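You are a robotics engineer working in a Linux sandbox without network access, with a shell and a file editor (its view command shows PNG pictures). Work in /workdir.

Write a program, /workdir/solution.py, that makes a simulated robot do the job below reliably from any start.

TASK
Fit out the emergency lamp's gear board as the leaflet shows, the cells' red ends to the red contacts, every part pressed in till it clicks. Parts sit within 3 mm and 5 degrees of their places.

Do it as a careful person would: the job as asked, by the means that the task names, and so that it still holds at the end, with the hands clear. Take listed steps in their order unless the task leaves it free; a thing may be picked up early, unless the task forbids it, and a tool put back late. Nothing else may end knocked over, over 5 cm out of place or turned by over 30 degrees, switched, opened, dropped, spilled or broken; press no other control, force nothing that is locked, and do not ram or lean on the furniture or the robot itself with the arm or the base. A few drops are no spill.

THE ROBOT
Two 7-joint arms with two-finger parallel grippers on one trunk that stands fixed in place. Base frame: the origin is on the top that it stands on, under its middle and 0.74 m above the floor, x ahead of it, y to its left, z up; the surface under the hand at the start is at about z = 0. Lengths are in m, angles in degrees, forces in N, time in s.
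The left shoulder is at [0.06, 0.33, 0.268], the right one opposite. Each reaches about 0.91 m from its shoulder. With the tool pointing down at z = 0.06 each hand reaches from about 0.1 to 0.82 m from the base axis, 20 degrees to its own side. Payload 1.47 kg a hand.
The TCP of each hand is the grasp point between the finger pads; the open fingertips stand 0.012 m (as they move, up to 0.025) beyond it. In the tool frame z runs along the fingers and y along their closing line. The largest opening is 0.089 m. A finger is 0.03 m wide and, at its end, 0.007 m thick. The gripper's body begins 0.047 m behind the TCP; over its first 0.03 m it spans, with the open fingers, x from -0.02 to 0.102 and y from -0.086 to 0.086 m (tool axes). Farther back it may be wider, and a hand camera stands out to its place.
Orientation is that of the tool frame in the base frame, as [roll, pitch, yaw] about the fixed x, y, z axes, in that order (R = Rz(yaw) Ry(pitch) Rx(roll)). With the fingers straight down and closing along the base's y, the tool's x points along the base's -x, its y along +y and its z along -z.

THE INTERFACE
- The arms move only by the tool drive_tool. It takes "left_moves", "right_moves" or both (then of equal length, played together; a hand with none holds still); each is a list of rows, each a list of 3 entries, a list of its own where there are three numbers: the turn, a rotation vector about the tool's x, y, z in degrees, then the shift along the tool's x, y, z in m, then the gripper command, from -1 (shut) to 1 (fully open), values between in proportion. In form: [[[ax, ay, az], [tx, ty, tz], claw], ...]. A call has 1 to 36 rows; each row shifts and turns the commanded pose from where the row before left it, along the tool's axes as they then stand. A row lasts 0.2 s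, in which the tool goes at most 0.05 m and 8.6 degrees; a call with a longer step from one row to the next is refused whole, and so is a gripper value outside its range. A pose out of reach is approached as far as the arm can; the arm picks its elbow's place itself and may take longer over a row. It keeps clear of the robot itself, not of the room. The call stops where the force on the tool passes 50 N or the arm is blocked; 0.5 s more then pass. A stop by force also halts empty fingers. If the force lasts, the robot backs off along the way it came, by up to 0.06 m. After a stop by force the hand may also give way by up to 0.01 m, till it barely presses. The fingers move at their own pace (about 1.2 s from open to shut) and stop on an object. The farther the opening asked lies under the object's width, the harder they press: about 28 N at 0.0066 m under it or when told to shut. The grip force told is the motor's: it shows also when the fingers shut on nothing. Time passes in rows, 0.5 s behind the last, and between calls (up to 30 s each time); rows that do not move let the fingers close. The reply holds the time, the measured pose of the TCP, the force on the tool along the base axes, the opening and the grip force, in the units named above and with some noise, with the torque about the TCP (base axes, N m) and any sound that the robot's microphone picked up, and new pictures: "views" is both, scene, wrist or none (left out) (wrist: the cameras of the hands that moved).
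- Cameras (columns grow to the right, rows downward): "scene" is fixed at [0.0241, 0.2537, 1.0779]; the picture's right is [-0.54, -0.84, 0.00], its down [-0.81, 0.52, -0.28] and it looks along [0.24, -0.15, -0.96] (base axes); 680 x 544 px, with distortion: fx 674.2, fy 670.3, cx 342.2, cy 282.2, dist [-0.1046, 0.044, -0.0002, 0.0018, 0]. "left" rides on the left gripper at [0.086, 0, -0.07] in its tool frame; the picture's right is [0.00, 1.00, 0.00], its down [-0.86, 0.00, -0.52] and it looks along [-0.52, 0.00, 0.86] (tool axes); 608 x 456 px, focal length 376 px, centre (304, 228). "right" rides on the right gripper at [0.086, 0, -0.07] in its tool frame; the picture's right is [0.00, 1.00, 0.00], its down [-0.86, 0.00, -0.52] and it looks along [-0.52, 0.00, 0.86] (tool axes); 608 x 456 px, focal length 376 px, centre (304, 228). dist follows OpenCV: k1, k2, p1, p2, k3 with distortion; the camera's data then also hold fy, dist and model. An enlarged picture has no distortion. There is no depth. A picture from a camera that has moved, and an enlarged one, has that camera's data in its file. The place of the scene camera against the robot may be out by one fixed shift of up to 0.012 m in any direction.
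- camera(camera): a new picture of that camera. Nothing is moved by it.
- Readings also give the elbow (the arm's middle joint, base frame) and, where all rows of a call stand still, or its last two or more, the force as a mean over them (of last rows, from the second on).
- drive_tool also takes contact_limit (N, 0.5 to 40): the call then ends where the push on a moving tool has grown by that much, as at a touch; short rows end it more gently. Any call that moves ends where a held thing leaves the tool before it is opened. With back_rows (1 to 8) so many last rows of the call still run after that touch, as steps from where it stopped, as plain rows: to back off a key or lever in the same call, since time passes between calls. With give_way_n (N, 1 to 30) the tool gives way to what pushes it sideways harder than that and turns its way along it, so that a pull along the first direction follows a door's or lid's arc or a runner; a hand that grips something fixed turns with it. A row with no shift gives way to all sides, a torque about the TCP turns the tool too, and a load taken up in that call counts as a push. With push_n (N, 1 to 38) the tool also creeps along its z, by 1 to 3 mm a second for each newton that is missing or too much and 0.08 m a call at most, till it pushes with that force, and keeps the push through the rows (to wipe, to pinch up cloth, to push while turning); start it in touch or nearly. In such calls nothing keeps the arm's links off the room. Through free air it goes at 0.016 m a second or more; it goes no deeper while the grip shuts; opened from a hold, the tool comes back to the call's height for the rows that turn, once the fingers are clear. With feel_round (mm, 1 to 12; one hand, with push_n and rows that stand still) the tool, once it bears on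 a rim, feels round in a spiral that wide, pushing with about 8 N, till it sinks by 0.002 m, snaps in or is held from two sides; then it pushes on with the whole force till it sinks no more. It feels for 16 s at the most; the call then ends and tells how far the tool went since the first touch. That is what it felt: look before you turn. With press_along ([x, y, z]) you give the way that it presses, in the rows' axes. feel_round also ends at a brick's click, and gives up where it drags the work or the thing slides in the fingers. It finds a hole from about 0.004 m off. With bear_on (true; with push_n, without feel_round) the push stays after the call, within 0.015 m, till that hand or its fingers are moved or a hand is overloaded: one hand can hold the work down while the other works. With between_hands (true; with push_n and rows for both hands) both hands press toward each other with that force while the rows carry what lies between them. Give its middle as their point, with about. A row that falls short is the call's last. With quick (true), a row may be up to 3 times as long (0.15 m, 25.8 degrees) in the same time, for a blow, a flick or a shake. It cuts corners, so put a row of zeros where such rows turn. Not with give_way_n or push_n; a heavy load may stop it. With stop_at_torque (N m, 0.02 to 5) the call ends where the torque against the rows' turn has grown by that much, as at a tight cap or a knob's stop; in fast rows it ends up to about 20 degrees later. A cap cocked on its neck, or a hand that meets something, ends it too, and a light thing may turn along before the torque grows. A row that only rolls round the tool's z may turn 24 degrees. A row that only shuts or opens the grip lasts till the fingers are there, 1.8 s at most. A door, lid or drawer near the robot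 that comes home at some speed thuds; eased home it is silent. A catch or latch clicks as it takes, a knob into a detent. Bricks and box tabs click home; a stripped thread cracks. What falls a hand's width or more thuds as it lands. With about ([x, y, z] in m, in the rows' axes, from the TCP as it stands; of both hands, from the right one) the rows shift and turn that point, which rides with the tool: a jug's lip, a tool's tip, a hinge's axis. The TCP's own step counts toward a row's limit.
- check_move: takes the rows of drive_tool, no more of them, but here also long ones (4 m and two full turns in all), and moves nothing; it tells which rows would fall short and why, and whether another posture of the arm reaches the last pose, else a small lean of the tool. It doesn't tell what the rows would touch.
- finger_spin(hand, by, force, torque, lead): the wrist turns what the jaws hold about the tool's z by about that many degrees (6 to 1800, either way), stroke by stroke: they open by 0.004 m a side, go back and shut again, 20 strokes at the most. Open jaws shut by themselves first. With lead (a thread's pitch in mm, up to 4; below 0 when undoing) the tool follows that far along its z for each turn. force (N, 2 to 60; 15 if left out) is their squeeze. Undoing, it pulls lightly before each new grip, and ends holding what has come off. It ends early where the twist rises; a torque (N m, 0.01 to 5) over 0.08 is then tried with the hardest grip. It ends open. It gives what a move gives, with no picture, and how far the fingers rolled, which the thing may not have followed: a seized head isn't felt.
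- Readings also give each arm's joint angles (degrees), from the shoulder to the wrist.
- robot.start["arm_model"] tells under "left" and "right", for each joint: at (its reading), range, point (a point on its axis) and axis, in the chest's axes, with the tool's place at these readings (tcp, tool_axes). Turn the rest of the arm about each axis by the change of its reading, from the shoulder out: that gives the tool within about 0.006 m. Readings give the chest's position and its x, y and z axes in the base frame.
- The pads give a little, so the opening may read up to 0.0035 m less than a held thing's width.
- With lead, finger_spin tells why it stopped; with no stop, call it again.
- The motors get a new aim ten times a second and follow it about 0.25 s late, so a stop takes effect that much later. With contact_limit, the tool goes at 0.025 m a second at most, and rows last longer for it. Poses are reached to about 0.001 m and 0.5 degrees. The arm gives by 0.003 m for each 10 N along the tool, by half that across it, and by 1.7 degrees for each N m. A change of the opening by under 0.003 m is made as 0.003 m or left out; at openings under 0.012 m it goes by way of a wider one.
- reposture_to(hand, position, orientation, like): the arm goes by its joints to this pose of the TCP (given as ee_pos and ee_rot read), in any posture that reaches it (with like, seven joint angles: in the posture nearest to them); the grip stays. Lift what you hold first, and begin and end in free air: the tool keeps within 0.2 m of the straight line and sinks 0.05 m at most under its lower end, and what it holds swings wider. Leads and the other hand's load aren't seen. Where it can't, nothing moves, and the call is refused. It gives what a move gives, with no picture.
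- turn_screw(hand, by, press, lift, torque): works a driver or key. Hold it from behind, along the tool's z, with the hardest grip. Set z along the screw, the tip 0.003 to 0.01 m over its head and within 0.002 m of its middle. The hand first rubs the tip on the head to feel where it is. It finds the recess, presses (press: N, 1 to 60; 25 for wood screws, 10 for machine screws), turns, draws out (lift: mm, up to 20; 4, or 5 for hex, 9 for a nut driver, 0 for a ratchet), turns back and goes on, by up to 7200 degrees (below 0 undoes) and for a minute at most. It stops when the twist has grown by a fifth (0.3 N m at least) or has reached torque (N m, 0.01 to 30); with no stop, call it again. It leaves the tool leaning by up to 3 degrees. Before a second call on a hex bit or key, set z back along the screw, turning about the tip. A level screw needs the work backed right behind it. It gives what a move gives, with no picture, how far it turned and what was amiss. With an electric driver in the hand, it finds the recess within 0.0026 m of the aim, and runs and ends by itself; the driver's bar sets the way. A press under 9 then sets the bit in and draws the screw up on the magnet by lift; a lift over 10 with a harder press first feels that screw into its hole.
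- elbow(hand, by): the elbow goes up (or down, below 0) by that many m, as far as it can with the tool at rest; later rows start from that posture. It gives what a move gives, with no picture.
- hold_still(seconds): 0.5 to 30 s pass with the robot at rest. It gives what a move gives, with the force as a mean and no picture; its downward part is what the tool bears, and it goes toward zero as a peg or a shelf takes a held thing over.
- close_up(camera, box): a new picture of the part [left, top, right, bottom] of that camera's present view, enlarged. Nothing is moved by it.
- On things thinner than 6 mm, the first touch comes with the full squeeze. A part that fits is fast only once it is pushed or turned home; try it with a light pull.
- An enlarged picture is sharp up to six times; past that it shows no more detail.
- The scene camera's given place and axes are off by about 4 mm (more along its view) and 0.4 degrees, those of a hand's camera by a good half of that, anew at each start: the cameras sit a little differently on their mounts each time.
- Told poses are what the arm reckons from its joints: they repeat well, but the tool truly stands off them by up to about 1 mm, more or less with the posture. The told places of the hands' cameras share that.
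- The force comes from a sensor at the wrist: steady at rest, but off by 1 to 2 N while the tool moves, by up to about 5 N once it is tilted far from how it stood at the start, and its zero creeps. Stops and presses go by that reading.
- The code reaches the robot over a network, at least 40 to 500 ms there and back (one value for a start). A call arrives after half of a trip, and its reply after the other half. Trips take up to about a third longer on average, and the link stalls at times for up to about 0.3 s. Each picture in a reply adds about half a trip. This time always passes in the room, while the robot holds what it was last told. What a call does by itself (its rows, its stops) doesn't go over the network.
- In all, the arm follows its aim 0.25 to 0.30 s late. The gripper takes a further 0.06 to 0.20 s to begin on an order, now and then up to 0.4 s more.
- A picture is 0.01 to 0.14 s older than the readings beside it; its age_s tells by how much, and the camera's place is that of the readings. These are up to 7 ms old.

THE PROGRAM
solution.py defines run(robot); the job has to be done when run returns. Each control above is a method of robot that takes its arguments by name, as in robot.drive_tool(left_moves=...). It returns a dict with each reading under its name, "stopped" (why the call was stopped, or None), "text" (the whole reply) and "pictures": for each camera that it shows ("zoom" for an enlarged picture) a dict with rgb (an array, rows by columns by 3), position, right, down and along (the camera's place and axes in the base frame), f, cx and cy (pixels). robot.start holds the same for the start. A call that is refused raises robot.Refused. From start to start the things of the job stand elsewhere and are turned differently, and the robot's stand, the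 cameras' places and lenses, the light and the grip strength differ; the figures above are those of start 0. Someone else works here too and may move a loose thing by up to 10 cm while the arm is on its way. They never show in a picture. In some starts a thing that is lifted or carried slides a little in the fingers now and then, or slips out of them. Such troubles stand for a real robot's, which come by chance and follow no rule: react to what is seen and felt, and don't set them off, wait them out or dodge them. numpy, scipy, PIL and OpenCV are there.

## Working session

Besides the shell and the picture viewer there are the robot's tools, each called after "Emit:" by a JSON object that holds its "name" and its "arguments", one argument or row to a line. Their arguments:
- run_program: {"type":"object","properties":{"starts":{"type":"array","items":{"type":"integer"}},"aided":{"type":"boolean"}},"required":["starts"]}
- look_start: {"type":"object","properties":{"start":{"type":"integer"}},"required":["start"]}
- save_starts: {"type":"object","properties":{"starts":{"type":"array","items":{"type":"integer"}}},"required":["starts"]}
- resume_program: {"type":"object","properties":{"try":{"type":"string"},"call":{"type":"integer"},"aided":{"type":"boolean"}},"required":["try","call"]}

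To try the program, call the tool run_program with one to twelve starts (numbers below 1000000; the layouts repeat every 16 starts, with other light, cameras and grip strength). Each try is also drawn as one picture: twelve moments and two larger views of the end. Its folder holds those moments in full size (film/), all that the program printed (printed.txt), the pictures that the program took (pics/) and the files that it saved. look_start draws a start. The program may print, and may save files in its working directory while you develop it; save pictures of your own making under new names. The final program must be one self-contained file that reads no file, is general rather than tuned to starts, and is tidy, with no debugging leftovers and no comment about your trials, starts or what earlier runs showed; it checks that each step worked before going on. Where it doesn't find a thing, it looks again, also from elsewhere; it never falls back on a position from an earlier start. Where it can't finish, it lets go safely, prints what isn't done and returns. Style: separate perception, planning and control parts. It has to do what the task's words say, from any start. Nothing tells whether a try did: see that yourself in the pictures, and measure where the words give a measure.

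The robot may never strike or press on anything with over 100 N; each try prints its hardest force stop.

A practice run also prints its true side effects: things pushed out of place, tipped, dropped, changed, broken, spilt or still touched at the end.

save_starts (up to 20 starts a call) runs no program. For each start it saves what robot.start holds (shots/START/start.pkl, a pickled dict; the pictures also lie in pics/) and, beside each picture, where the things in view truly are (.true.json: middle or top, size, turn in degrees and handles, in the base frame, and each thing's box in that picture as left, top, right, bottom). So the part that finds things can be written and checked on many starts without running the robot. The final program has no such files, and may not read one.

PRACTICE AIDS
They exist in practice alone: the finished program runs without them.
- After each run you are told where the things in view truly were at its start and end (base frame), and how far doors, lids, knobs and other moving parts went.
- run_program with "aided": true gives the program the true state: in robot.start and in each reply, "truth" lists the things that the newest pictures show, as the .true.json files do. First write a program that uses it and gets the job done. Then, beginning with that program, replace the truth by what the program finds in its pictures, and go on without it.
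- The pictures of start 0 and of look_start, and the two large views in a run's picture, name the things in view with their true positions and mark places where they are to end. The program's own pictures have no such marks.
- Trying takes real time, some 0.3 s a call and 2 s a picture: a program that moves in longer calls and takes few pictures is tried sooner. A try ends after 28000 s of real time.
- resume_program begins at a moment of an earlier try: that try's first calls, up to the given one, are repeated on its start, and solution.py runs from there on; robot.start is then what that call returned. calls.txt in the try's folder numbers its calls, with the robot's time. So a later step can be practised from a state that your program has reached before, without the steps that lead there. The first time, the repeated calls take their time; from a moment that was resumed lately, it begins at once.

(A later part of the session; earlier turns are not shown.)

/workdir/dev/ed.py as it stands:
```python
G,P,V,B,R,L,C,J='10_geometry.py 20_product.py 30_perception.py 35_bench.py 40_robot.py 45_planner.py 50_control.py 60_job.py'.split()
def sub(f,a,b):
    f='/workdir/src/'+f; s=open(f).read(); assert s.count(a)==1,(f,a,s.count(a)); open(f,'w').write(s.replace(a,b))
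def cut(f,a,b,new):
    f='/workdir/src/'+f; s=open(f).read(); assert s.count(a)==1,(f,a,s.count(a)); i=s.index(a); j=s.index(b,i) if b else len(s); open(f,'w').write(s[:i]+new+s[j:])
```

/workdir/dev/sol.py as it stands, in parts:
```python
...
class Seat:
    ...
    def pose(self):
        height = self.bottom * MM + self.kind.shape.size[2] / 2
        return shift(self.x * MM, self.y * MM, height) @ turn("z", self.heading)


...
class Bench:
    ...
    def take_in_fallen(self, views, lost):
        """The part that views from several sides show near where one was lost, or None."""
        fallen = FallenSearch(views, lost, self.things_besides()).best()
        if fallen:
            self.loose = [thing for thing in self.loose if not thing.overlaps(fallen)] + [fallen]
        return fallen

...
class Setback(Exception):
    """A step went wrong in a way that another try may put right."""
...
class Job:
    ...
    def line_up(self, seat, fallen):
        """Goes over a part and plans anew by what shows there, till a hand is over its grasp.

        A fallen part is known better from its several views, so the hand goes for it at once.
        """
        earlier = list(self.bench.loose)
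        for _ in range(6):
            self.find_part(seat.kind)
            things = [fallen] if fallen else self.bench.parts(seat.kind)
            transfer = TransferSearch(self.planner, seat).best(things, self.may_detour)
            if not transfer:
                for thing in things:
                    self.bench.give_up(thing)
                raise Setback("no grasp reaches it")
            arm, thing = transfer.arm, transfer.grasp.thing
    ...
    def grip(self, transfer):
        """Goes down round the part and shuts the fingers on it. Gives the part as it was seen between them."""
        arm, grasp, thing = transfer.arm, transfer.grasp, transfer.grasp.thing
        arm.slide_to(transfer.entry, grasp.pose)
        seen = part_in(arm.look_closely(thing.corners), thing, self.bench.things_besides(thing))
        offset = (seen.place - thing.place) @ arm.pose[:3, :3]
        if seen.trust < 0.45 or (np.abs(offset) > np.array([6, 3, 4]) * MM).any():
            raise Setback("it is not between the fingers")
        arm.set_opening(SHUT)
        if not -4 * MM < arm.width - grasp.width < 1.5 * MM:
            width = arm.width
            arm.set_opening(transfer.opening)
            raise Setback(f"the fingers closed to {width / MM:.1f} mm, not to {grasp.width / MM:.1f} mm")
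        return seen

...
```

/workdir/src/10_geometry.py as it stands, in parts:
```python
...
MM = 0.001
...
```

View /workdir/runs/036_start76/pics/036_zoom.png

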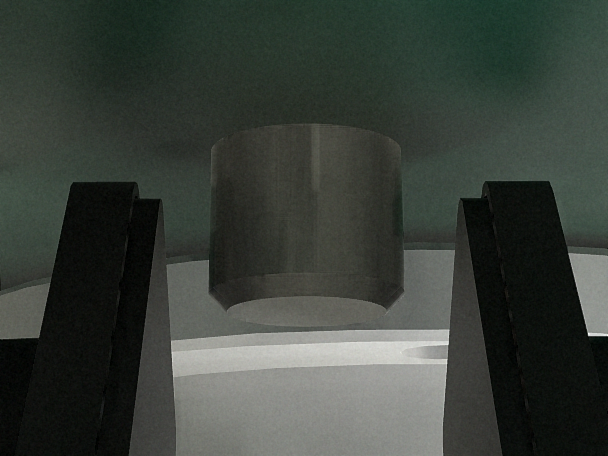

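```bash
cd /workdir; cat src/30_perception.py
```

```text
# =============================================================================
# Perception: pictures, fitting shapes to them, and finding things
# =============================================================================

CAMERA_MOUNT = shift(0.086, 0.0, -0.07) @ turn("y", -31.1 * DEG) @ turn("z", 90 * DEG)
TABLE_TINT = np.array([0.495, 1.0, 0.77])
LEAST_TRUST = 0.4


def filled_patches(mask, least):
    """The convex outlines of the mask's patches that have at least so many pixels."""
    filled = np.zeros(mask.shape, np.uint8)
    for contour in cv2.findContours(mask.astype(np.uint8), cv2.RETR_EXTERNAL, cv2.CHAIN_APPROX_SIMPLE)[0]:
        if cv2.contourArea(contour) > least:
            cv2.fillConvexPoly(filled, cv2.convexHull(contour), 1)
    return filled > 0


def large_patches(mask, least):
    _, labels, stats, _ = cv2.connectedComponentsWithStats(mask.astype(np.uint8), connectivity=4)
    return mask & (stats[:, cv2.CC_STAT_AREA] > least)[labels]


class WhiteBalance:
    """Takes a camera's colour cast out, going by the table's green."""

    def __init__(self):
        self.tints, self.gains = np.empty((0, 3)), np.ones(3, np.float32)

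    def take_in(self, rgb):
        pixels = cv2.blur(rgb, (5, 5))[::8, ::8].reshape(-1, 3) + 0.5
        tints = pixels / pixels[:, 1:2]
        table = (pixels[:, 1] > 30) & (np.abs(tints - TABLE_TINT) < [0.22, 1, 0.17]).all(1)
        self.tints = np.r_[self.tints, tints[table]][:50000]
        if len(self.tints) > 200:
            self.gains = (TABLE_TINT / np.median(self.tints, 0)).astype(np.float32) ** 0.8


def colour_masks(image):
    """For each named colour, the pixels that may show it. The tray throws blue light on what stands in it."""
    hue, saturation, value = np.moveaxis(cv2.cvtColor(image / 255, cv2.COLOR_RGB2HSV), -1, 0)

    def tinted(low, high, least):
        return ((hue - low) % 360 < high - low) & (saturation > least) & (value > 0.06)

    green, blue = tinted(100, 195, 0.22), tinted(195, 242, 0.35)
    tray, neutral = filled_patches(blue, 4000), saturation < 0.27
    table_level, tray_level = (np.median(value[mask] if mask.any() else value) for mask in (green & ~tray, blue))
    level = np.where(tray, 0.5 * tray_level, table_level)
    mint = tinted(100, 133.5, 0.25) & (value > 0.9 * level) | tinted(100, 140, 0.35) & (value > 2 * level)
    return {
        "purple": tinted(243, 305, 0.22), "red": tinted(-50, 15, 0.38), "orange": tinted(15, 35, 0.28),
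        "yellow": tinted(35, 64, 0.3), "green": green, "blue": blue,
        "mint": ndimage.binary_opening(mint, np.ones((3, 3))) | (green & tray),
        "white": neutral & (value > 1.15 * level), "grey": neutral & (value > 0.3 * level),
        "black": neutral | (value < np.where(tray, 1.1, 0.65) * level),
    }


class View:
    """A hand camera's picture, the pose of the tool as it was taken, and which pixels are free to sight."""

    def __init__(self, picture, tcp, mount, gains):
        axes = np.transpose([picture[axis] for axis in ("right", "down", "along")])
        self.tool = make_pose(Rotation.from_matrix(axes @ CAMERA_MOUNT[:3, :3].T), tcp)
        self.remount(mount)
        self.focal, self.centre = picture["f"], np.array([picture["cx"], picture["cy"]]) - 0.5
        self.image = cv2.GaussianBlur(picture["rgb"].astype(np.float32), (0, 0), 0.7) * gains
        self.masks = colour_masks(self.image)
        self.free = np.ones(self.image.shape[:2], bool)

    def remount(self, mount):
        self.pose = self.tool @ mount
        self.eye = place_of(self.pose)

    def depth(self, points):
        return (points - self.eye) @ self.pose[:3, 2]

    def project(self, points):
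        local = (points - self.eye) @ self.pose[:3, :3]
        return self.centre + self.focal * local[..., :2] / np.maximum(local[..., 2:], 0.005)

    def on_level(self, pixels, height):
        """Where the rays of these pixels meet a level plane."""
        rays = (pixels - self.centre) / self.focal @ self.pose[:3, :2].T + self.pose[:3, 2]
        return self.eye + rays * ((height - self.eye[2]) / np.minimum(rays[..., 2], -0.01))[..., None]

    def read(self, mask, pixels):
        """The mask's value at the pixels; outside the picture it is zero."""
        limit = np.array(mask.shape[::-1]) - 1
        inside = ((pixels > 1) & (pixels < limit - 1)).all(-1)
        index = np.rint(np.clip(pixels, 0, limit)).astype(int)
        return mask[index[..., 1], index[..., 0]] * inside

    def shows(self, points):
        return self.read(self.free, self.project(points))

    def share_shown(self, thing):
        """The share of the thing that lies in the free part of the picture."""
        return self.shows(apply(thing.pose, thing.kind.shape.spots[:, 0])).mean()

    def gap_shown(self, first, second):
        """How far apart two poses of a thing look, in metres across the line of sight."""
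        pixels = norm(self.project(first.corners) - self.project(second.corners)).mean()
        return pixels * self.depth(first.place) / self.focal

    def outline(self, solids, pose, margin=2):
        """The pixels that the solids cover."""
        mask = np.zeros(self.free.shape, np.uint8)
        for solid in solids:
            corners = apply(pose, solid.corners)
            if self.depth(corners).min() > 0.005:
                cv2.fillConvexPoly(mask, cv2.convexHull(np.rint(self.project(corners)).astype(np.int32)), 1)
        return cv2.dilate(mask, np.ones((2 * margin + 1,) * 2, np.uint8)) > 0

    def block_where(self, hidden):
        """Blocks the pixels whose point just over the table is hidden, as the given function tells."""
        height, width = self.free.shape
        grid = np.stack(np.meshgrid(np.arange(1.5, width, 4), np.arange(1.5, height, 4)), -1)
        mask = hidden(self.eye, self.on_level(grid, 0.015).reshape(-1, 3)).reshape(grid.shape[:2])
        self.free &= cv2.resize(mask.astype(np.uint8), (width, height), interpolation=cv2.INTER_NEAREST) == 0


@dataclass(eq=False)
class Thing:
    """Something of a known kind at a pose; trust tells how well pictures bore it out, from 0 to 1."""
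    kind: Kind
    pose: np.ndarray
    trust: float = 0.0

    @property
    def place(self):
        return place_of(self.pose)

    @property
    def corners(self):
        return apply(self.pose, self.kind.shape.corners)

    @property
    def stands_upright(self):
        return tilt_of(levelled(self)) < 10 * DEG and not self.is_perched

    @property
    def is_perched(self):
        """Whether it lies on the board or on other things, not flat on the table or in the tray."""
        return self.corners[:, 2].min() > 8 * MM or np.abs(levelled(self)[2, :3]).max() < np.cos(10 * DEG)

    def distance(self, points):
        return self.kind.shape.distance(apply(inverse(self.pose), points))

    def overlaps(self, other):
        return min(self.distance(other.place), other.distance(self.place)) < 3 * MM


def levelled(thing):
    """A round part that lies on its side, rolled so that one of its axes is level."""
    axis = thing.kind.round_about
    if axis is None or abs(thing.pose[2, axis]) > 0.7:
        return thing.pose
    return thing.pose @ turn("xyz"[axis], np.arctan2(-thing.pose[2, (axis + 1) % 3], thing.pose[2, (axis + 2) % 3]))


def upright_over(goal, thing):
    """The goal, turned so that the thing gets there with the least turning."""
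    kind = thing.kind
    if kind.round_about is None:
        return min(goal @ kind.alike, key=lambda pose: gap_between(pose, thing.pose)[1])
    least, _ = Rotation.align_vectors(goal[:3, kind.round_about], thing.pose[:3, kind.round_about])
    return make_pose(least * rotation_of(thing.pose), place_of(goal))


def on_silhouette(edges, eye):
    """Which edge samples lie between a face turned to the eye and one turned away."""
    sight = eye[..., None, :] - edges[:, 0]
    return ((sight * edges[:, 2]).sum(-1) > 0) != ((sight * edges[:, 3]).sum(-1) > 0)


def visible_edges(view, shape, pose, others):
    """Indices of the shape's edge samples that should show as a change of colour."""
    eye = apply(inverse(pose), view.eye)
    points = apply(pose, shape.edges[:, 0])
    broad = shape.edge_breadths > 2.5 * view.depth(points) / view.focal
    normals = shape.edge_print_normals
    edge_on = np.abs((unit(eye - shape.edges[:, 0]) * normals).sum(-1)) < 0.2 * norm(normals)
    index = np.flatnonzero(on_silhouette(shape.edges, eye) & view.shows(points) & broad & ~edge_on)
    beside = shape.edges[index, 0] + 0.25 * MM * shape.edge_outward[index]
    entries = np.array([solid.entry(eye, beside) for solid in shape.solids])
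    entries[shape.edge_owner[index], np.arange(len(index))] = np.inf
    behind = np.array([solid.colour for solid in shape.solids])[entries.argmin(0)]
    lead = (1 - entries.min(0)) * norm(beside - eye)
    index = index[np.isinf(lead) | ((lead < 1.5 * MM) & (behind != shape.edge_colours[index]))]
    for other in others:
        into = inverse(other.pose)
        eye, ends = apply(into, view.eye), apply(into, points[index])
        in_line = norm(np.cross(eye, unit(ends - eye))) < other.kind.shape.radius + 1 * MM
        if in_line.any():
            entries = np.array([solid.entry(eye, ends, inset=-0.7 * MM) for solid in other.kind.shape.bodies])
            index = index[entries.min(0) > 1]
    return index


def find_edges(view, shape, pose, index, reach):
    """Searches across each edge sample, so many metres either way, for where its piece's colour ends.

    Gives the points, the outward directions in the picture, the pixels found and which of them are sound.
    """
    edges = shape.edges[index]
    points = apply(pose, edges[:, 0])
    pixels = view.project(points)
    along = unit(view.project(apply(pose, edges[:, 0] + 1e-4 * edges[:, 1])) - pixels)
    outward = view.project(apply(pose, edges[:, 0] + 1e-4 * shape.edge_outward[index])) - pixels
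    across = along[:, ::-1] * [-1, 1]
    across *= np.sign((across * outward).sum(-1))[:, None]

    span = max(reach * view.focal / np.median(view.depth(points)), 2.0)
    offsets = np.arange(-np.ceil(span) - 1.5, np.ceil(span) + 1.6, 0.5)
    line = pixels[:, None] + offsets[:, None] * across[:, None]
    profile = sum(cv2.remap(view.image, (line + side * along[:, None]).astype(np.float32), None, cv2.INTER_LINEAR,
                            borderMode=cv2.BORDER_REPLICATE) for side in (-1, 0, 1)) / 3

    shade, darkening = shape.edge_shades[index, None], shape.edge_darkenings[index, None]
    brightness = (profile * shade).sum(-1)
    level = 130 * norm(profile - brightness[..., None] * shade) / (norm(profile) + 35) - darkening * brightness

    rise = ndimage.maximum_filter1d(level[:, 3:] - level[:, :-3], 5)[:, 1:-1]
    offsets = (offsets[3:] + offsets[:-3])[1:-1] / 2
    change = norm(profile[:, 3:] - profile[:, :-3])
    peaks = (change[:, 1:-1] >= change[:, 2:]) & (change[:, 1:-1] >= change[:, :-2])
    blends_in = shape.edge_colours[index, None] == TRAY_COLOUR
    rise = peaks * (rise + change[:, 1:-1] * np.where(blends_in, 0.7, 0.1 * (rise > 0)))
    rows, best = np.arange(len(index)), np.argmax(rise * np.exp(-0.5 * (offsets / (0.8 * span)) ** 2), 1)
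    before, peak, after = (change[rows, best + k] for k in range(3))
    fine = np.clip(0.25 * (before - after) / np.minimum(before - 2 * peak + after, -1e-6), -0.5, 0.5)
    found = pixels + (offsets[best] + fine)[:, None] * across
    return points, across, found, (rise[rows, best] > 4) & view.read(view.free, found)


def edge_misfit(view, shape, pose, index, reach):
    """For each edge sample: how far off the picture's edge lies, the doubt in that, and its rate of change.

    The rate is with the pose, and with the swelling that glare and blur give to prints and to bodies.
    """
    points, across, found, sound = find_edges(view, shape, pose, index, reach)
    pixel = view.depth(points) / view.focal
    misfit = np.where(sound, ((found - view.project(points)) * across).sum(-1) * pixel, np.inf)
    sideways = across @ view.pose[:3, :2].T
    normal = sideways - (((points - view.eye) * sideways).sum(-1) / view.depth(points))[:, None] * view.pose[:3, 2]
    faces = shape.edges[index, 2:]
    sight = unit(apply(inverse(pose), view.eye) - shape.edges[index, 0])
    sliver = ((faces * sight[:, None]).sum(-1) * (norm(faces) > 2.5 * MM)).max(1).clip(min=0)
    doubt = np.hypot(0.4 * pixel, 0.12 * MM) + 0.6 * sliver * (sliver < 1 * MM + 2 * pixel)
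    printed = shape.edge_print_normals[index].any(1)
    return misfit, doubt, np.c_[normal, np.cross(points - place_of(pose), normal), printed, ~printed]


def agreement(view, thing, others=()):
    """The share of the thing's edges that the picture bears out; its long sides can't make up for its ends."""
    shape = thing.kind.shape
    index = visible_edges(view, shape, thing.pose, others)
    if len(index) < 10:
        return 0.0
    misfit, doubt, _ = edge_misfit(view, shape, thing.pose, index, 1 * MM)
    borne_out = np.abs(misfit) < 3 * doubt
    counted = np.where(~borne_out & (shape.edge_colours[index] == TRAY_COLOUR), 0.5, 1.0)
    crosswise = np.abs(shape.edges[index, 1, 0]) < 0.7
    at_ends = (borne_out[crosswise].sum() + 2) / (counted[crosswise].sum() + 2)
    return min(borne_out.sum() / max(counted.sum(), 20), 0.15 + 1.4 * at_ends)


def fit(views, thing, leeway, reach, others=(), axes=np.eye(3)):
    """The thing with its pose fitted to the edges in the views.

    Leeway is the doubt in the given pose, along and about the axes; reach is how far edges are sought at first.
    """
    shape, pose, frame = thing.kind.shape, thing.pose.copy(), block_diag(axes, axes, np.eye(2))
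    leeway = np.r_[leeway, 0.1 * MM, 0.06 * MM]
    for stage, span in enumerate(np.geomspace(reach, 0.7 * MM, 7)):
        if stage % 3 == 0:
            seen = [(view, visible_edges(view, shape, pose, others)) for view in views]
        rows = [edge_misfit(view, shape, pose, index, span) for view, index in seen if len(index)]
        if not rows:
            break
        misfit, doubt, rate = (np.concatenate(column) for column in zip(*rows))
        misfit, doubt, rate = (column[np.isfinite(misfit)] for column in (misfit, doubt, rate @ frame))
        drift = np.r_[place_of(pose) - thing.place,
                      Rotation.from_matrix(pose[:3, :3] @ thing.pose[:3, :3].T).as_rotvec(), 0, 0] @ frame
        step = np.zeros(8)
        for _ in range(4):
            scale = np.maximum(doubt, 0.25 * span)
            weight = 1 / (scale ** 2 + (misfit - rate @ step) ** 2) / 8
            hold = 1 / (np.square(leeway) + (drift + step) ** 2 / 6)
            step = np.linalg.solve(rate.T * weight @ rate + np.diag(hold), rate.T * weight @ misfit - hold * drift)
        step = frame @ step
        pose = make_pose(Rotation.from_rotvec(step[3:6]) * rotation_of(pose), place_of(pose) + step[:3])
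    fitted = Thing(thing.kind, pose)
    fitted.trust = agreement(views[-1], fitted, others)
    return fitted


def leeway(sideways, upward, tilt, spin):
    return np.array([sideways * MM, sideways * MM, upward * MM, tilt * DEG, tilt * DEG, spin * DEG])


def resting_leeway(kind):
    """The doubt in a rough pose; a cell may lie aslant on the rack's pegs."""
    return leeway(5, 0.3, 0.3, 10) if kind.is_board else leeway(5, 3, 6 if kind is CELL else 2, 10)


def calibrated(sightings):
    """The camera's true place on the tool and the board's true pose, from (view, board) pairs from several sides.

    Gives None if the sightings can't be reconciled.
    """
    board = sightings[-1][1]
    level = shift(*board.place[:2]) @ turn("z", heading_of(board.pose))
    in_camera = [inverse(view.pose) @ fit([view], seen, leeway(4, 4, 1, 1), 3 * MM).pose for view, seen in sightings]

    def errors(values):
        mount = CAMERA_MOUNT @ step_pose(values[:6])
        into_board = inverse(level @ step_pose(values[6:]))
        misses = [pose_step(into_board @ view.tool @ mount @ seen) / leeway(0.4, 0.5, 0.15, 0.1)
                  for (view, _), seen in zip(sightings, in_camera)]
        return np.concatenate(misses + [values / np.r_[leeway(2.5, 2.5, 0.3, 0.3), leeway(20, 0.2, 0.1, 10)]])

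    solution = least_squares(errors, np.zeros(12), x_scale=MM, loss="soft_l1")
    note("calibration", np.abs(solution.fun).max().round(1), solution.fun.round(1)[-12:])
    if np.abs(solution.fun).max() > 8:
        return None
    return CAMERA_MOUNT @ step_pose(solution.x[:6]), replace(board, pose=level @ step_pose(solution.x[6:]))


def board_in(view, board, others):
    """The board fitted from its last pose or, if the view hardly bears that out, from a pose near it; else None."""
    for radius, angle in zip([0] + [7 * MM] * 6, circle(6)[[0, 0, 3, 1, 4, 2, 5]]):
        start = replace(board, pose=shift(radius * np.cos(angle), radius * np.sin(angle)) @ board.pose)
        seen = fit([view], start, leeway(2, 0.3, 0.2, 1), 4 * MM, others)
        if seen.trust > 0.65:
            return fit([view], seen, leeway(2, 0.3, 0.2, 1), 2 * MM, others) if radius else seen
        note("board off", round(seen.trust, 2))
    return None


def slid_along(thing):
    """Poses that have the thing farther along its length, where its sides would fit as well."""
    steps = np.arange(4 * MM, thing.kind.shape.size[0] / 4 + 2 * MM, 4 * MM)
    return list(thing.pose @ shift(np.r_[-steps, steps]))


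def refit(view, thing, doubt, others=(), other_poses=(), axes=np.eye(3)):
    """The thing fitted from its pose or, if the view hardly bears that out, from the best of some others."""
    seen = fit([view], thing, doubt, 2.5 * MM, others, axes)
    note("refit", round(seen.trust, 2), diff(thing.pose, seen.pose))
    if seen.trust < 0.85:
        rivals = [fit([view], replace(thing, pose=pose), 2.5 * doubt, 2.5 * MM, others, axes)
                  for pose in [*other_poses, *slid_along(thing)]]
        rival = max(rivals, key=lambda rival: rival.trust)
        note("rival", round(rival.trust, 2), diff(thing.pose, rival.pose), round(view.gap_shown(seen, rival) / MM, 1))
        if rival.trust > max(seen.trust + (0.12 if view.gap_shown(seen, rival) > 1.3 * MM else 0.3), 0.5):
            return rival
    return seen


def part_in(view, thing, others):
    """A part whose pose is nearly known, as a close view shows it."""
    return refit(view, thing, leeway(1, 0.7, 1.5, 2), others)


def load_in(view, load):
    """The held part, in the tool frame, as the view shows it; it may have slid or swung between the pads."""
    pads = view.tool @ shift(z=20 * MM)
    slid = [pads @ shift(along * MM, 0, down * MM) @ turn("y", pitch * DEG) @ shift(z=-20 * MM) @ load.pose
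            for along, down, pitch in itertools.product((-4, 0, 4), (0, 4, 8), (-12, 0, 12))]
    doubt = np.array([0.6 * MM, 0.4 * MM, 0.6 * MM, 0.5 * DEG, 2 * DEG, 0.5 * DEG])
    seen = refit(view, replace(load, pose=view.tool @ load.pose), doubt, other_poses=slid, axes=view.tool[:3, :3])
    return replace(seen, pose=inverse(view.tool) @ seen.pose) if seen.trust > 0.5 else load


def between_pads(seen, planned):
    """A part's pose in the tool frame once the pads have centred and squared it."""
    pitch = Rotation.from_matrix(seen[:3, :3] @ planned[:3, :3].T).as_rotvec()[1]
    pose = turn("y", pitch) @ planned
    pose[:3, 3] = seen[0, 3], 0.0, seen[2, 3]
    return pose


def facing_areas(view, spots, poses):
    """For each pose and spot, the cosine under which the view sees it; zero if turned away."""
    sight = unit(apply(inverse(poses), view.eye)[:, None] - spots[:, 0])
    return np.maximum((sight * spots[:, 1]).sum(-1), 0)


def colour_match(view, kind, poses, masks):
    """For each pose: how far the picture has the kind's colours inside its outline, and others round it."""
    shape = kind.shape
    every = max(len(shape.spots) // 800, 1)
    spots, colours = shape.spots[::every], shape.spot_colours[::every]
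    pixels = view.project(apply(poses, spots[:, 0]))
    facing = facing_areas(view, spots, poses)
    areas = facing * view.read(view.free, pixels)
    score, total = 0.0, 1e-9
    for colour in set(colours) & set(masks):
        own = colours == colour
        area = areas[:, own].sum(1) + 1e-9
        score += (areas[:, own] * view.read(masks[colour], pixels[:, own])).sum(1) / np.sqrt(area)
        total += np.sqrt(area)
    score *= np.minimum(areas.sum(1) / facing.sum(1) / 0.6, 1) / total
    body = shape.solids[0].colour
    if body in (TRAY_COLOUR, "black") or kind.is_board:
        return score
    index = np.flatnonzero(shape.edge_owner == 0)[::3]
    edges = shape.edges[index]
    ring = view.project(apply(poses, edges[:, 0] + 3 * MM * shape.edge_outward[index]))
    counted = on_silhouette(edges, apply(inverse(poses), view.eye)) & view.read(view.free, ring)
    return score * (1 - (counted & view.read(masks[body], ring)).sum(1) / np.maximum(counted.sum(1), 1))


def guess_poses(view, kind, rest, colour, centre, area):
    """Poses at all headings that put the kind's patch of this colour on a blob of about its size."""
    shape = kind.shape
    count, floor = 72 if kind.is_board else 24, kind.floor
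    poses = turn("z", circle(count)) @ rest
    poses[:, :3, 3] = view.on_level(centre, floor + shape.size[2] / 2)
    poses[:, 2, 3] = floor - apply(rest, shape.corners)[:, 2].min() * (not kind.is_board)
    black_tops = (shape.spot_colours == "black") & (shape.spots[:, 1] @ rest[2, :3] > 0.9)
    spots = shape.spots[(shape.spot_colours == colour) | (black_tops & (colour == "grey"))]
    facing = facing_areas(view, spots, poses) + 1e-9
    middle = (apply(poses, spots[:, 0]) * facing[..., None]).sum(1) / facing.sum(1)[:, None]
    poses[:, :3, 3] += view.on_level(np.tile(centre, (count, 1)), middle[:, 2]) - middle
    ratio = area * (view.depth(middle) / view.focal) ** 2 / (facing.sum(1) * shape.spot_area)
    return poses[(ratio > 0.35) & (ratio < 3.5)]


def best_guess(view, kind, poses, masks):
    """The pose that matches the colours best, improved by a short random search."""
    random = np.random.default_rng(0)
    scales = [[4 * MM], [4 * MM], [min(3 * MM / kind.shape.radius, 0.15)]]
    scores = colour_match(view, kind, poses, masks)
    for spread in (1.0, 0.6, 0.3):
        if scores.max() < 0.3:
            break
        best = poses[scores.argmax()]
        x, y, spin = random.normal(size=(3, 40)) * spread * scales
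        poses = shift(best[0, 3] + x, best[1, 3] + y) @ turn("z", spin) @ shift(-best[0, 3], -best[1, 3]) @ best
        poses[0] = best
        scores = colour_match(view, kind, poses, masks)
    return poses[scores.argmax()], scores.max()


def blobs(mask):
    """Middle and area of each patch in a mask."""
    closed = cv2.morphologyEx(mask.astype(np.uint8), cv2.MORPH_CLOSE, np.ones((3, 3), np.uint8))
    _, _, stats, centres = cv2.connectedComponentsWithStats(closed)
    return [(centre, area) for centre, area in zip(centres[1:], stats[1:, cv2.CC_STAT_AREA]) if area >= 20]


def judged(view, thing, masks, others):
    """A thing fitted from a rough pose, with its trust lowered by as much as its colours fail to show."""
    kind = thing.kind
    seen = fit([view], thing, resting_leeway(kind), 3 * MM, others)
    if kind in (CELL, CLAMP_BAR) and 0.15 < seen.trust < 0.8:
        rivals = [fit([view], Thing(kind, pose), resting_leeway(kind), 3 * MM, others) for pose in slid_along(seen)]
        seen = max([seen] + rivals, key=lambda rival: rival.trust)
    return replace(seen, trust=seen.trust * colour_match(view, kind, seen.pose[None], masks)[0])


def explain_blob(view, kind, rest, colour, centre, area, masks, others):
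    """The ways in which a thing of this kind, resting in this way, accounts for a blob."""
    poses = guess_poses(view, kind, rest, colour, centre, area)
    pose, match = best_guess(view, kind, poses, masks) if len(poses) else (None, 0)
    if match < 0.5:
        return []
    nearly_square = kind.round_about is None and kind.shape.size[0] < 1.3 * kind.shape.size[1]
    poses = [pose, pose @ turn("z", np.pi / 2)] if nearly_square else [pose]
    return [judged(view, Thing(kind, pose), masks, others) for pose in poses]


def detect(view, kinds, others=(), expected=(), wanted=lambda place: True, tipped=()):
    """The things of these kinds in a view, apart from the others that are known to be there.

    Expected things are tried where they were last seen. The tipped kinds are also sought on their sides.
    """
    unexplained, found = view.free.copy(), []
    for other in others:
        unexplained &= ~view.outline(other.kind.shape.solids[2 * other.kind.is_board:], other.pose)
    candidates = [judged(view, thing, view.masks, others) for thing in expected]
    while kinds:
        masks = {colour: mask & unexplained for colour, mask in view.masks.items()}
        seeds = {colour: blobs(masks[colour]) for kind in kinds for colour in kind.seeds}
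        for kind in kinds:
            for rest, colour in itertools.product(kind.rests if kind in tipped else kind.rests[:1], kind.seeds):
                for centre, area in seeds[colour]:
                    if wanted(view.on_level(centre, 0.015)):
                        candidates += explain_blob(view, kind, rest, colour, centre, area, masks, others)
        known = len(found)
        for thing in sorted(candidates, key=lambda thing: -thing.trust):
            if thing.trust > LEAST_TRUST and not any(thing.overlaps(other) for other in found):
                found.append(thing)
                unexplained &= ~view.outline(thing.kind.shape.solids, thing.pose)
        # Cells that touch make one blob, so what is left of it is tried again.
        kinds, candidates = {thing.kind for thing in found[known:]} & {CELL}, []
    return found
```

```bash
cd /workdir/dev; cat > _e.py <<'EOF'
from ed import *
sub(J, '''        A fallen part is known better from its several views, so the hand goes for it at once.
        """
        earlier = list(self.bench.loose)
        for _ in range(6):''', '''        The hand goes at once for a part that several views have shown, as they have a fallen one.
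        """
        earlier = list(self.bench.loose)
        for looks in range(6):''')
sub(J, '''            if fallen:
                return transfer
            earlier''', '''            if fallen or thing not in earlier and looks >= 3:
                return transfer
            earlier''')
sub(J, '''        offset = (seen.place - thing.place) @ arm.pose[:3, :3]
        if seen.trust < 0.45 or (np.abs(offset) > np.array([6, 3, 4]) * MM).any():
            raise Setback("it is not between the fingers")
''', '''        offset = (seen.place - thing.place) @ arm.pose[:3, :3]
        least_trust = 0.2 if thing.stands_upright else 0.45  # in the hand's shadow its edges may be faint
        if seen.trust < least_trust or (np.abs(offset) > np.array([6, 3, 4]) * MM).any():
            raise Setback("it is not between the fingers")
''')
EOF
python _e.py; cd ..; cat runs/036_start47/notes.txt | cut -c1-170 | grep -v -E "refit|rival|board |touch|top|press|check|calibration|mount" | head -150
```

```text
   4 search right [('butt', 1.0)]
   4 plan left [408. 259.   8.] [ 14.  -9.  -2. 151.  -1.  37. -34.] 1.9
   19 pick left [410.2 256.6   7.6] -151 0 0.99 lean 0 cost 0.1 True
1. The button cap is home.
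   45 plan left [ 337. -124.   15.] [ 59.  21.  -0. 113.  -1.  46. -38.] 1.6
   49 pick left [ 337.3 -124.    14.9] -98 0 0.98 lean 0 cost -0.5 True
2. The medium terminal block is home.
   77 plan left [273. -52.  15.] [ 63.   6.  -3. 134.   0.  40. -28.] 1.3
   80 pick left [273.5 -52.2  14.9] 92 0 0.96 lean 0 cost -0.6 True
   90 SAB dropped wide terminal block [288. -52.  79.]
Setback with the wide terminal block: it slipped out of the fingers.
   90 at 
   101 fallen 0.75 0.99 0.77
   101 found wide terminal block [288. -52.  79.] (array([317.6, -43.7,  14.3]), 179, np.float64(0.99))
   101 plan left [318. -44.  14.] [ 123.    8.  -62.  140.  -13.   29. -108.] 20.1
   105 pick left [317.6 -43.7  14.3] -91 179 0.99 lean -15 cost 20.1 False
   129 fallen 0.81 0.99 0.81
   129 found wide terminal block [376. 125.  13.] (array([375. , 127.2,   7.7]), 91, np.float64(0.99))
   129 plan right [375. 127.   8.] [ 67.  38. -10.  85.  -3.  71. -31.] 7.3
   143 pick right [375.  127.2   7.7] 180 91 0.49 lean -15 cost 7.3 False
   158 plan right [374.  53.  11.] [ 49.  15.   1. 121.   0.  44.  20.] 1.4
   162 pick right [373.5  53.1  11.1] 30 0 0.83 lean 0 cost -0.5 True
3. The wide terminal block is home.
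   190 plan right [ 265. -188.   15.] [ 34. -33.   1. 171.   1.  42. 124.] 1.4
   194 pick right [ 265.2 -186.9   14.7] 91 0 0.96 lean 0 cost -0.4 True
   206 SAB dropped narrow terminal block [288. 127.  69.]
Setback with the narrow terminal block: it slipped out of the fingers.
   206 at 
   214 fallen 0.61 1.0 0.42
   221 fallen 0.7 0.97 0.66
   221 found narrow terminal block [380. 161.   8.] (array([379.5, 160.9,   7.9]), 89, np.float64(0.97))
   221 plan right [380. 161.   8.] [56. 45.  0. 72.  1. 77.  6.] 4.9
   224 pick right [379.5 160.9   7.9] 40 89 0.97 lean -15 cost 4.9 False
   238 plan left [398.  78.  12.] [ 35.   4.   2. 137.  -0.  40.  68.] 1.5
   245 pick left [398.2  76.8  10. ] -149 1 0.68 lean 0 cost -0.1 True
4. The narrow terminal block is home.
   273 plan right [411. -55.  19.] [ 37.   7.   1. 133.   1.  39. -50.] 1.4
   279 pick right [411.2 -54.   17.6] 89 1 0.98 lean 0 cost -0.6 True
5. The relay is home.
   311 plan right [ 333. -190.   19.] [ 29. -18.  -2. 160.  -0.  38. -57.] 1.5
   315 pick right [ 332.9 -190.    17.3] 85 1 0.97 lean 0 cost -0.4 True
6. The relay is home.
   348 plan right [343. -56.  16.] [ 48.  -2.  -3. 144.  -0.  37. -45.] 1.3
   352 pick right [343.1 -55.4  15.7] -91 0 0.95 lean 0 cost -0.6 True
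   366 SAB dropped mains fuse [198. 157.  42.]
Setback with the mains fuse: it slipped out of the fingers.
   366 at 
   374 fallen 0.07 0.95 -0.01
   374 found mains fuse [198. 157.  42.] None
   377 search right []
   380 search right []
   383 search right []
   389 search left []
   391 search left []
   396 search right []
   400 search right []
   403 search right []
   408 search left []
   412 search left []
   415 search left []
   417 search left []
   420 search left []
   423 search left []
   426 search left []
   431 search right []
   434 search right []
   439 search left []
   441 search left []
   444 search left []
Setback with the mains fuse: it is nowhere to be seen.
   444 at 
   453 fallen 0.05 0.82 0.04
   453 found mains fuse [198. 157.  42.] None
   455 search left []
   457 search left []
   460 search left []
   464 search left []
   469 search right []
   473 search right []
   478 search left []
   482 search left []
   487 search left []
   492 search right []
   495 search right []
   497 search right []
   502 search left []
   505 search left []
   508 search left []
   512 search left []
   516 search left []
   520 search left []
   525 search right []
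   528 search right []
Setback with the mains fuse: it is nowhere to be seen.
   528 at 
   538 fallen 0.04 0.93 0.1
   538 found mains fuse [258. 163.  -0.] (array([198.5, 157.2,  23.5]), 0, np.float64(0.93))
7. The mains fuse is home.
   553 plan right [ 270. -124.   15.] [ 46. -21.  -1. 162.  -2.  39. -38.] 1.6
   556 pick right [ 271.1 -123.3   15.6] -96 1 0.94 lean 0 cost -0.5 True
Setback with the battery fuse: it is not between the fingers.
   560 at 
   560 plan right [ 271. -123.   16.] [ 43. -21.   2. 163.   1.  38. 140.] 1.5
   565 not there 0.94
   565 plan right [ 335. -197.   15.] [ 28. -18.  -3. 160.  -1.  38. 118.] 1.0
   567 pick right [ 334.1 -196.8   16. ] -91 0 0.94 lean 0 cost -0.4 True
   579 SAB dropped battery fuse [218. 165.  70.]
Setback with the battery fuse: it slipped out of the fingers.
   579 at 
   588 fallen 0.73 1.0 0.73
   596 fallen 0.7 1.0 0.68
   596 found battery fuse [276. 147.  22.] (array([275.8, 146.9,  21.9]), 90, np.float64(1.0))
   596 plan right [276. 147.  22.] [138.  26. -64. 139.  -4.  11.  58.] 18.3
   598 pick right [275.8 146.9  21.9] -34 90 1.0 lean 30 cost 18.3 False
Setback with the battery fuse: the fingers closed to 30.0 mm, not to 14.0 mm.
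   604 at 
   614 fallen 0.69 1.0 0.68
   614 found battery fuse [276. 147.  22.] (array([280.2, 149.3,  21.9]), 90, np.float64(1.0))
   614 plan right [280. 149.  22.] [131.  21. -59. 142.  -2.   3.  42.] 19.6
   617 pick right [280.2 149.3  21.9] -175 90 1.0 lean 30 cost 19.6 False
Setback with the battery fuse: the fingers closed to 27.9 mm, not to 14.0 mm.
   623 at 
   633 fallen 0.89 0.96 0.87
   633 found battery fuse [280. 149.  22.] (array([271. , 169. ,  18.2]), 89, np.float64(0.96))
   633 plan right [271. 169.  18.] [ 80.  71. -21.  32.   2. 119. 155.] 21.6
   637 pick right [271.  169.   18.2] -179 89 0.96 lean 45 cost 21.6 False
   660 fallen -0.06 0.28 -0.08
   660 found battery fuse [400.  74.  24.] None
   660 plan left [400.  62.   7.] [ 73.  14. -30. 124.  -6.  54. -45.] 7.3
   666 plan left [400.  56.  13.] [ 102.   -2.  -61.  146.  -24.   24. -120.] 17.9
   669 plan left [393.  61.  16.] [ 71.  14. -27. 124.  -4.  55. -47.] 17.8
   671 plan left [400.  56.  12.] [ 103.   -3.  -62.  146.  -26.   25. -118.] 17.9
   673 plan left [393.  61.  16.] [ 74.  14. -31. 123.  -4.  55. -46.] 17.9
   675 plan left [400.  56.  13.] [ 107.   -3.  -66.  146.  -26.   25. -119.] 17.9
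Setback with the battery fuse: it can't be made out.
   677 at 
   677 plan left [393.  61.  16.] [ 73.  14. -30. 124.  -4.  55. -47.] 17.8
   679 plan left [400.  56.  13.] [ 103.   -2.  -61.  146.  -25.   25. -119.] 17.9
   681 plan left [393.  61.  16.] [ 75.  14. -31. 124.  -4.  55. -46.] 17.8
   683 plan left [400.  56.  13.] [ 101.   -1.  -60.  146.  -24.   25. -120.] 17.9
   685 plan left [393.  61.  16.] [ 71.  14. -28. 123.  -4.  55. -47.] 17.9
   687 plan left [400.  56.  12.] [ 104.   -2.  -63.  146.  -24.   25. -120.] 17.9
Setback with the battery fuse: it can't be made out.
   689 at 
   689 plan left [393.  61.  17.] [ 73.  14. -30. 123.  -3.  56. -46.] 17.9
   691 plan left [400.  56.  13.] [ 101.   -2.  -61.  146.  -24.   24. -121.] 17.9
   693 plan left [393.  61.  16.] [ 71.  14. -28. 123.  -4.  55. -47.] 17.9
   695 plan left [400.  56.  13.] [ 105.   -2.  -65.  146.  -25.   25. -120.] 18.0
   697 plan left [393.  61.  16.] [ 71.  14. -28. 123.  -4.  55. -47.] 17.9
   699 plan left [400.  56.  13.] [ 106.   -2.  -65.  146.  -25.   25. -119.] 18.0
```

```bash
cd /workdir; cat src/33_fallen.py; ls runs/036*/fall*; cat dev/flib.py; cat dev/t28.py
```

```text
# =============================================================================
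# Perception: a fallen part, which may lie anyhow
# =============================================================================

QUARTER_TURNS = np.array([make_pose(rotation, (0, 0, 0)) for rotation in Rotation.create_group("O")])


class Evidence:
    """What a view says for and against a part's colours, once the known things are accounted for."""

    def __init__(self, view, kind, others):
        self.view, self.heights = view, np.zeros(view.free.shape)
        painted = np.full(view.free.shape, "", "U6")
        for other in others:
            into = inverse(other.pose)
            for solid in other.kind.shape.solids:
                rows, columns = np.nonzero(view.outline([solid], other.pose, 0))
                ends = apply(into, view.on_level(np.c_[columns, rows], 0.0))
                heights = view.eye[2] * (1 - solid.entry(apply(into, view.eye), ends))
                nearer = heights > self.heights[rows, columns]
                self.heights[rows[nearer], columns[nearer]] = heights[nearer]
                painted[rows[nearer], columns[nearer]] = solid.colour

        self.votes = {colour: self._votes(colour, painted) for colour in sorted(set(kind.shape.close_colours))}

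    def _votes(self, colour, painted):
        """For each pixel: up to 1 where the colour shows and nothing known accounts for it, -1 where it doesn't."""
        masks = self.view.masks
        if colour == "black":
            body = masks["black"] & ~masks["white"]
            patches = [(body & ~masks["grey"], 0.3), (body & masks["grey"], 1.0)]  # what is only dark may be a shadow
        elif colour == "grey":
            patches = [(ndimage.binary_dilation(masks["white"], iterations=2), np.where(painted == "white", 0.5, 1.0))]
        else:
            patches = [(masks[colour], 1.0)]
        known = np.isin(painted, ("white", "grey") if colour == "white" else colour)
        unknown = ~ndimage.binary_dilation(known, iterations=3)
        votes = np.full(painted.shape, -1.0)
        for shown, weight in patches:
            new = shown & unknown & self.view.free
            votes = np.where(shown, weight * (new & ~large_patches(new, 15000)), votes)
        return votes * self.view.free

    def support(self, kind, poses):
        """For each pose, the share of the part's outline that has its colours, less the share that has others."""
        every = max(len(kind.shape.close_spots) // 200, 1)
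        spots, colours = kind.shape.close_spots[::every], kind.shape.close_colours[::every]
        points = apply(poses, spots[:, 0])
        pixels = self.view.project(points)
        unhidden = points[..., 2] > self.view.read(self.heights, pixels) - 1 * MM
        areas = facing_areas(self.view, spots, poses) * unhidden / (len(spots) / 4)
        return sum((areas[:, colours == colour] * self.view.read(votes, pixels[:, colours == colour])).sum(1)
                   for colour, votes in self.votes.items())


class FallenSearch:
    """Seeks a part near where it was lost, in views from several sides: first by its colours, then by its edges."""

    def __init__(self, views, lost, others):
        self.views, self.lost, self.kind, self.others = views, lost, lost.kind, others
        self.board = next(other for other in others if other.kind.is_board)
        self.evidence = [Evidence(view, lost.kind, others) for view in views]
        self.random = np.random.default_rng(0)

    def best(self):
        """The part, or None."""
        rough, _ = self._climbed(self._first_guesses(), [5] * 3)
        rough, _ = self._climbed(rough[:8], [4, 3, 3, 2, 2])
        poses, scores = self._climbed(np.r_[rough[0] @ QUARTER_TURNS, rough[1:3]], [3, 3, 2, 2, 1])
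        seats = [raised(self.board.pose @ seat.pose, 1 * MM) for seat in SEATS if seat.kind is self.kind]
        standing = shift(*place_of(poses[0])) @ turn("z", heading_of(poses[0]))
        best = self._sharpest([*poses[scores > scores[0] - 0.2][:14], standing, *seats])
        tips = [best.pose @ turn(axis, angle * DEG) for axis in "xyz" for angle in (-18, 18)]
        best = self._sharpest([best.pose, squared(best.pose), *tips])
        if self.kind.has_top:
            best = self._sharpest([best.pose, best.pose @ UPSIDE_DOWN, best.pose @ turn("y", np.pi)])
        elif best.pose[2, 2] < 0:
            best.pose = best.pose @ UPSIDE_DOWN
        note("fallen", scores[0].round(2), round(best.trust, 2), round(self._support(best.pose[None])[0], 2))
        return best if best.trust > 0.5 and self._support(best.pose[None])[0] > 0.05 else None

    def _support(self, poses):
        """How well the colours speak for each pose, less for one that is sunk in the board or far from the loss."""
        corners, plate = apply(poses, self.kind.shape.solids[0].corners), self.board.kind.shape.solids[0]
        over_board = plate.distance(apply(inverse(self.board.pose), corners) * [1, 1, 0] + [0, 0, 5 * MM]) < 0
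        sunk = np.maximum((over_board * BOARD_TOP * MM - corners[..., 2]).max(-1) - 1 * MM, 0)
        far = np.maximum(norm((place_of(poses) - self.lost.place)[:, :2]) - 0.06, 0)
        return np.mean([each.support(self.kind, poses) for each in self.evidence], 0) - 30 * sunk - 2 * far

    def _first_guesses(self):
        """Poses straight under where it was lost, and the best of many that put a colour of it on a patch."""
        shape = self.kind.shape
        guesses = list(raised(self.lost.pose, np.array([0.015, 0.028, 0.04]) - self.lost.place[2]))
        for each in self.evidence:
            for colour, votes in each.votes.items():
                patches = [(centre, area) for centre, area in blobs(votes > 0.4)
                           if norm((each.view.on_level(centre, 0.02) - self.lost.place)[:2]) < 0.14]
                for centre, _ in sorted(patches, key=lambda patch: -patch[1])[:3]:
                    heights = self.random.uniform(0.005, 0.055, 400)
                    poses = shift(*each.view.on_level(np.tile(centre, (400, 1)), heights).T)
                    poses[:, :3, :3] = Rotation.random(400, random_state=self.random).as_matrix()
                    poses = poses @ shift(*-shape.close_spots[shape.close_colours == colour, 0].mean(0))
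                    guesses += list(poses[np.argsort(-self._support(poses))[:2]])
        return np.array(guesses)

    def _climbed(self, poses, spreads):
        """The poses, each improved by random steps of up to so many millimetres, with their support; the best first."""
        size = self.kind.shape.size
        levers = np.maximum(np.sqrt(size @ size - size ** 2) / 3, 8 * MM)
        for spread in spreads:
            steps = self.random.normal(size=(len(poses), 30, 6))
            steps *= self.random.uniform(0, spread * MM, (len(poses), 30, 1))
            steps[:, 0] = 0
            nudges = shift(*np.moveaxis(steps[..., :3], -1, 0))
            turns = Rotation.from_rotvec(steps[..., 3:].reshape(-1, 3) / levers)
            nudges[..., :3, :3] = turns.as_matrix().reshape(-1, 30, 3, 3)
            trials = poses[:, None] @ nudges
            scores = self._support(trials.reshape(-1, 4, 4)).reshape(len(poses), -1)
            poses = trials[np.arange(len(poses)), scores.argmax(1)]
        order = np.argsort(-scores.max(1))
        return poses[order], scores.max(1)[order]

    def _sharpest(self, poses):
        """Of the parts fitted from these poses, the one that the views bear out best.

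        A pose that shows prints tells more than a blank one, and upright wins a tie.
        """
        shape, rivals = self.kind.shape, []
        for pose in poses:
            seen = fit(self.views, Thing(self.kind, pose), leeway(3, 3, 8, 8), 2.5 * MM, self.others)
            trusts = sorted(agreement(view, seen, self.others) for view in self.views)
            shown = np.concatenate([visible_edges(view, shape, seen.pose, self.others) for view in self.views])
            telling = min(shape.edge_print_normals[shown].any(1).sum() / 40, 1)
            merit = np.mean(trusts) + 0.5 * self._support(seen.pose[None])[0] + 0.13 * telling + 0.02 * seen.pose[2, 2]
            rivals.append((merit, replace(seen, trust=np.mean(trusts[-2:]))))
        return max(rivals, key=lambda rival: rival[0])[1]


runs/036_start37/fall_0040.pkl
runs/036_start37/fall_0088.pkl
runs/036_start37/fall_0126.pkl
runs/036_start37/fall_0152.pkl
runs/036_start37/fall_0199.pkl
runs/036_start37/fall_0296.pkl
runs/036_start37/fall_0374.pkl
runs/036_start37/fall_0414.pkl
runs/036_start37/fall_0446.pkl
runs/036_start37/fall_0535.pkl
runs/036_start37/fall_0552.pkl
runs/036_start37/fall_0642.pkl
runs/036_start37/fall_0721.pkl
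runs/036_start37/fall_0805.pkl
runs/036_start37/fall_0823.pkl
runs/036_start37/fall_0873.pkl
runs/036_start38/fall_0064.pkl
runs/036_start38/fall_0113.pkl
runs/036_start38/fall_0188.pkl
runs/036_start38/fall_0227.pkl
runs/036_start38/fall_0266.pkl
runs/036_start38/fall_0274.pkl
runs/036_start38/fall_0290.pkl
runs/036_start38/fall_0309.pkl
runs/036_start38/fall_0328.pkl
runs/036_start38/fall_0346.pkl
runs/036_start38/fall_0364.pkl
runs/036_start38/fall_0402.pkl
runs/036_start38/fall_0431.pkl
runs/036_start38/fall_0460.pkl
runs/036_start38/fall_0468.pkl
runs/036_start38/fall_0536.pkl
runs/036_start38/fall_0563.pkl
runs/036_start38/fall_0642.pkl
runs/036_start38/fall_0722.pkl
runs/036_start38/fall_0818.pkl
runs/036_start38/fall_0997.pkl
runs/036_start41/fall_0046.pkl
runs/036_start41/fall_0144.pkl
runs/036_start41/fall_0242.pkl
runs/036_start41/fall_0304.pkl
runs/036_start41/fall_0367.pkl
runs/036_start41/fall_0409.pkl
runs/036_start41/fall_0442.pkl
runs/036_start41/fall_0526.pkl
runs/036_start42/fall_0101.pkl
runs/036_start42/fall_0111.pkl
runs/036_start42/fall_0142.pkl
runs/036_start42/fall_0227.pkl
runs/036_start42/fall_0298.pkl
runs/036_start42/fall_0315.pkl
runs/036_start42/fall_0434.pkl
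runs/036_start42/fall_0443.pkl
runs/036_start42/fall_0527.pkl
runs/036_start42/fall_0535.pkl
runs/036_start42/fall_0564.pkl
runs/036_start42/fall_0652.pkl
runs/036_start42/fall_0740.pkl
runs/036_start45/fall_0054.pkl
runs/036_start45/fall_0143.pkl
runs/036_start45/fall_0179.pkl
runs/036_start45/fall_0186.pkl
runs/036_start45/fall_0267.pkl
runs/036_start45/fall_0381.pkl
runs/036_start45/fall_0464.pkl
runs/036_start45/fall_0502.pkl
runs/036_start45/fall_0510.pkl
runs/036_start45/fall_0534.pkl
runs/036_start47/fall_0101.pkl
runs/036_start47/fall_0129.pkl
runs/036_start47/fall_0214.pkl
runs/036_start47/fall_0221.pkl
runs/036_start47/fall_0374.pkl
runs/036_start47/fall_0453.pkl
runs/036_start47/fall_0538.pkl
runs/036_start47/fall_0588.pkl
runs/036_start47/fall_0596.pkl
runs/036_start47/fall_0614.pkl
runs/036_start47/fall_0633.pkl
runs/036_start47/fall_0660.pkl
runs/036_start59/fall_0113.pkl
runs/036_start59/fall_0121.pkl
runs/036_start59/fall_0238.pkl
runs/036_start59/fall_0319.pkl
runs/036_start59/fall_0344.pkl
runs/036_start59/fall_0430.pkl
runs/036_start59/fall_0473.pkl
runs/036_start59/fall_0510.pkl
runs/036_start59/fall_0607.pkl
runs/036_start59/fall_0637.pkl
from plib import *
import glob,rp,sol
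REORDERED=[33]
KINDS={s.kind.name:s.kind for s in SEATS}
TRUE={v.name:k for k,v in NAMES.items()}
NORMAL=list(sol.SEATS)
def case(f):
    order=NORMAL[9:]+NORMAL[5:9]+NORMAL[4:5] if any('fall_%s.'%r in f for r in REORDERED) else NORMAL
    if order!=sol.SEATS: sol.SEATS[:]=order; board_after.cache_clear()
    d=pickle.load(open(f,'rb')); vs=[]
    for x in d['views']:
        v=View.__new__(View); v.__dict__.update(x); v.image=v.image.astype(np.float32); v.masks=colour_masks(v.image); vs.append(v)
    d['views']=vs; d['kind']=KINDS[d['kind']]; d['lost']=Thing(d['kind'],d['lost'])
    d['others']=[Thing(KINDS.get(n) or board_after(d['steps']),p,t) for n,p,t in d['others']]
    T=[t for t in d['truth'] if t['name']==TRUE[d['kind'].name]]
    board=d['others'][0]
    T=[t for t in T if not any(s.kind is d['kind'] and norm(apply(board.pose,place_of(s.pose))-t['centre'])<0.004 for s in SEATS[:d['steps']])]
    d['true']=min(T,key=lambda t:norm((t['centre']-d['lost'].place)[:2]),default=None)
    return d
import os; os.environ['OMP_NUM_THREADS']='1'; os.environ['OPENBLAS_NUM_THREADS']='1'
from flib import *
from multiprocessing import Pool
cv2.setNumThreads(1)
def one(f):
    notes=[]; sol.note=lambda *a: notes.append(' '.join(map(str,a)))
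    d=case(f); t0=time.time(); r=FallenSearch(d['views'],d['lost'],d['others']).best(); T=d['true']
    e=(r.place-T['centre'])*1000 if r and T else np.zeros(3)
    bad= not r or not T or norm(e)>2.5 or d['kind'] is not CELL and abs(tilt_of(r.pose)/DEG-T['tilt'])>6 and not (d['kind'] is CLAMP_BAR and abs(180-tilt_of(r.pose)/DEG-T['tilt'])<6)
    return bad, time.time()-t0, ' '.join(map(str,[f[19:-4],d['kind'].name[:8],notes[-1][7:],'true',T and ((np.array(T['centre'])*1000).round(),T['yaw'],T['tilt']),'lost',(d['lost'].place*1000).round(),'got',r and (e.round(1),round(heading_of(r.pose)/DEG),round(tilt_of(r.pose)/DEG))])).replace('array','')
if __name__=='__main__':
    fs=sorted(sum([glob.glob('/workdir/data/fall_'+a+'*') for a in sys.argv[1:] if a!='-v'],[]))
    R=Pool(2).map(one,fs,4)
    for b,t,s in R:
        if b or '-v' in sys.argv: print(s,'BAD'*bool(b))
    print(sum(bool(r[0]) for r in R),'bad of',len(R),'mean time',np.mean([r[1] for r in R]).round(1))
```

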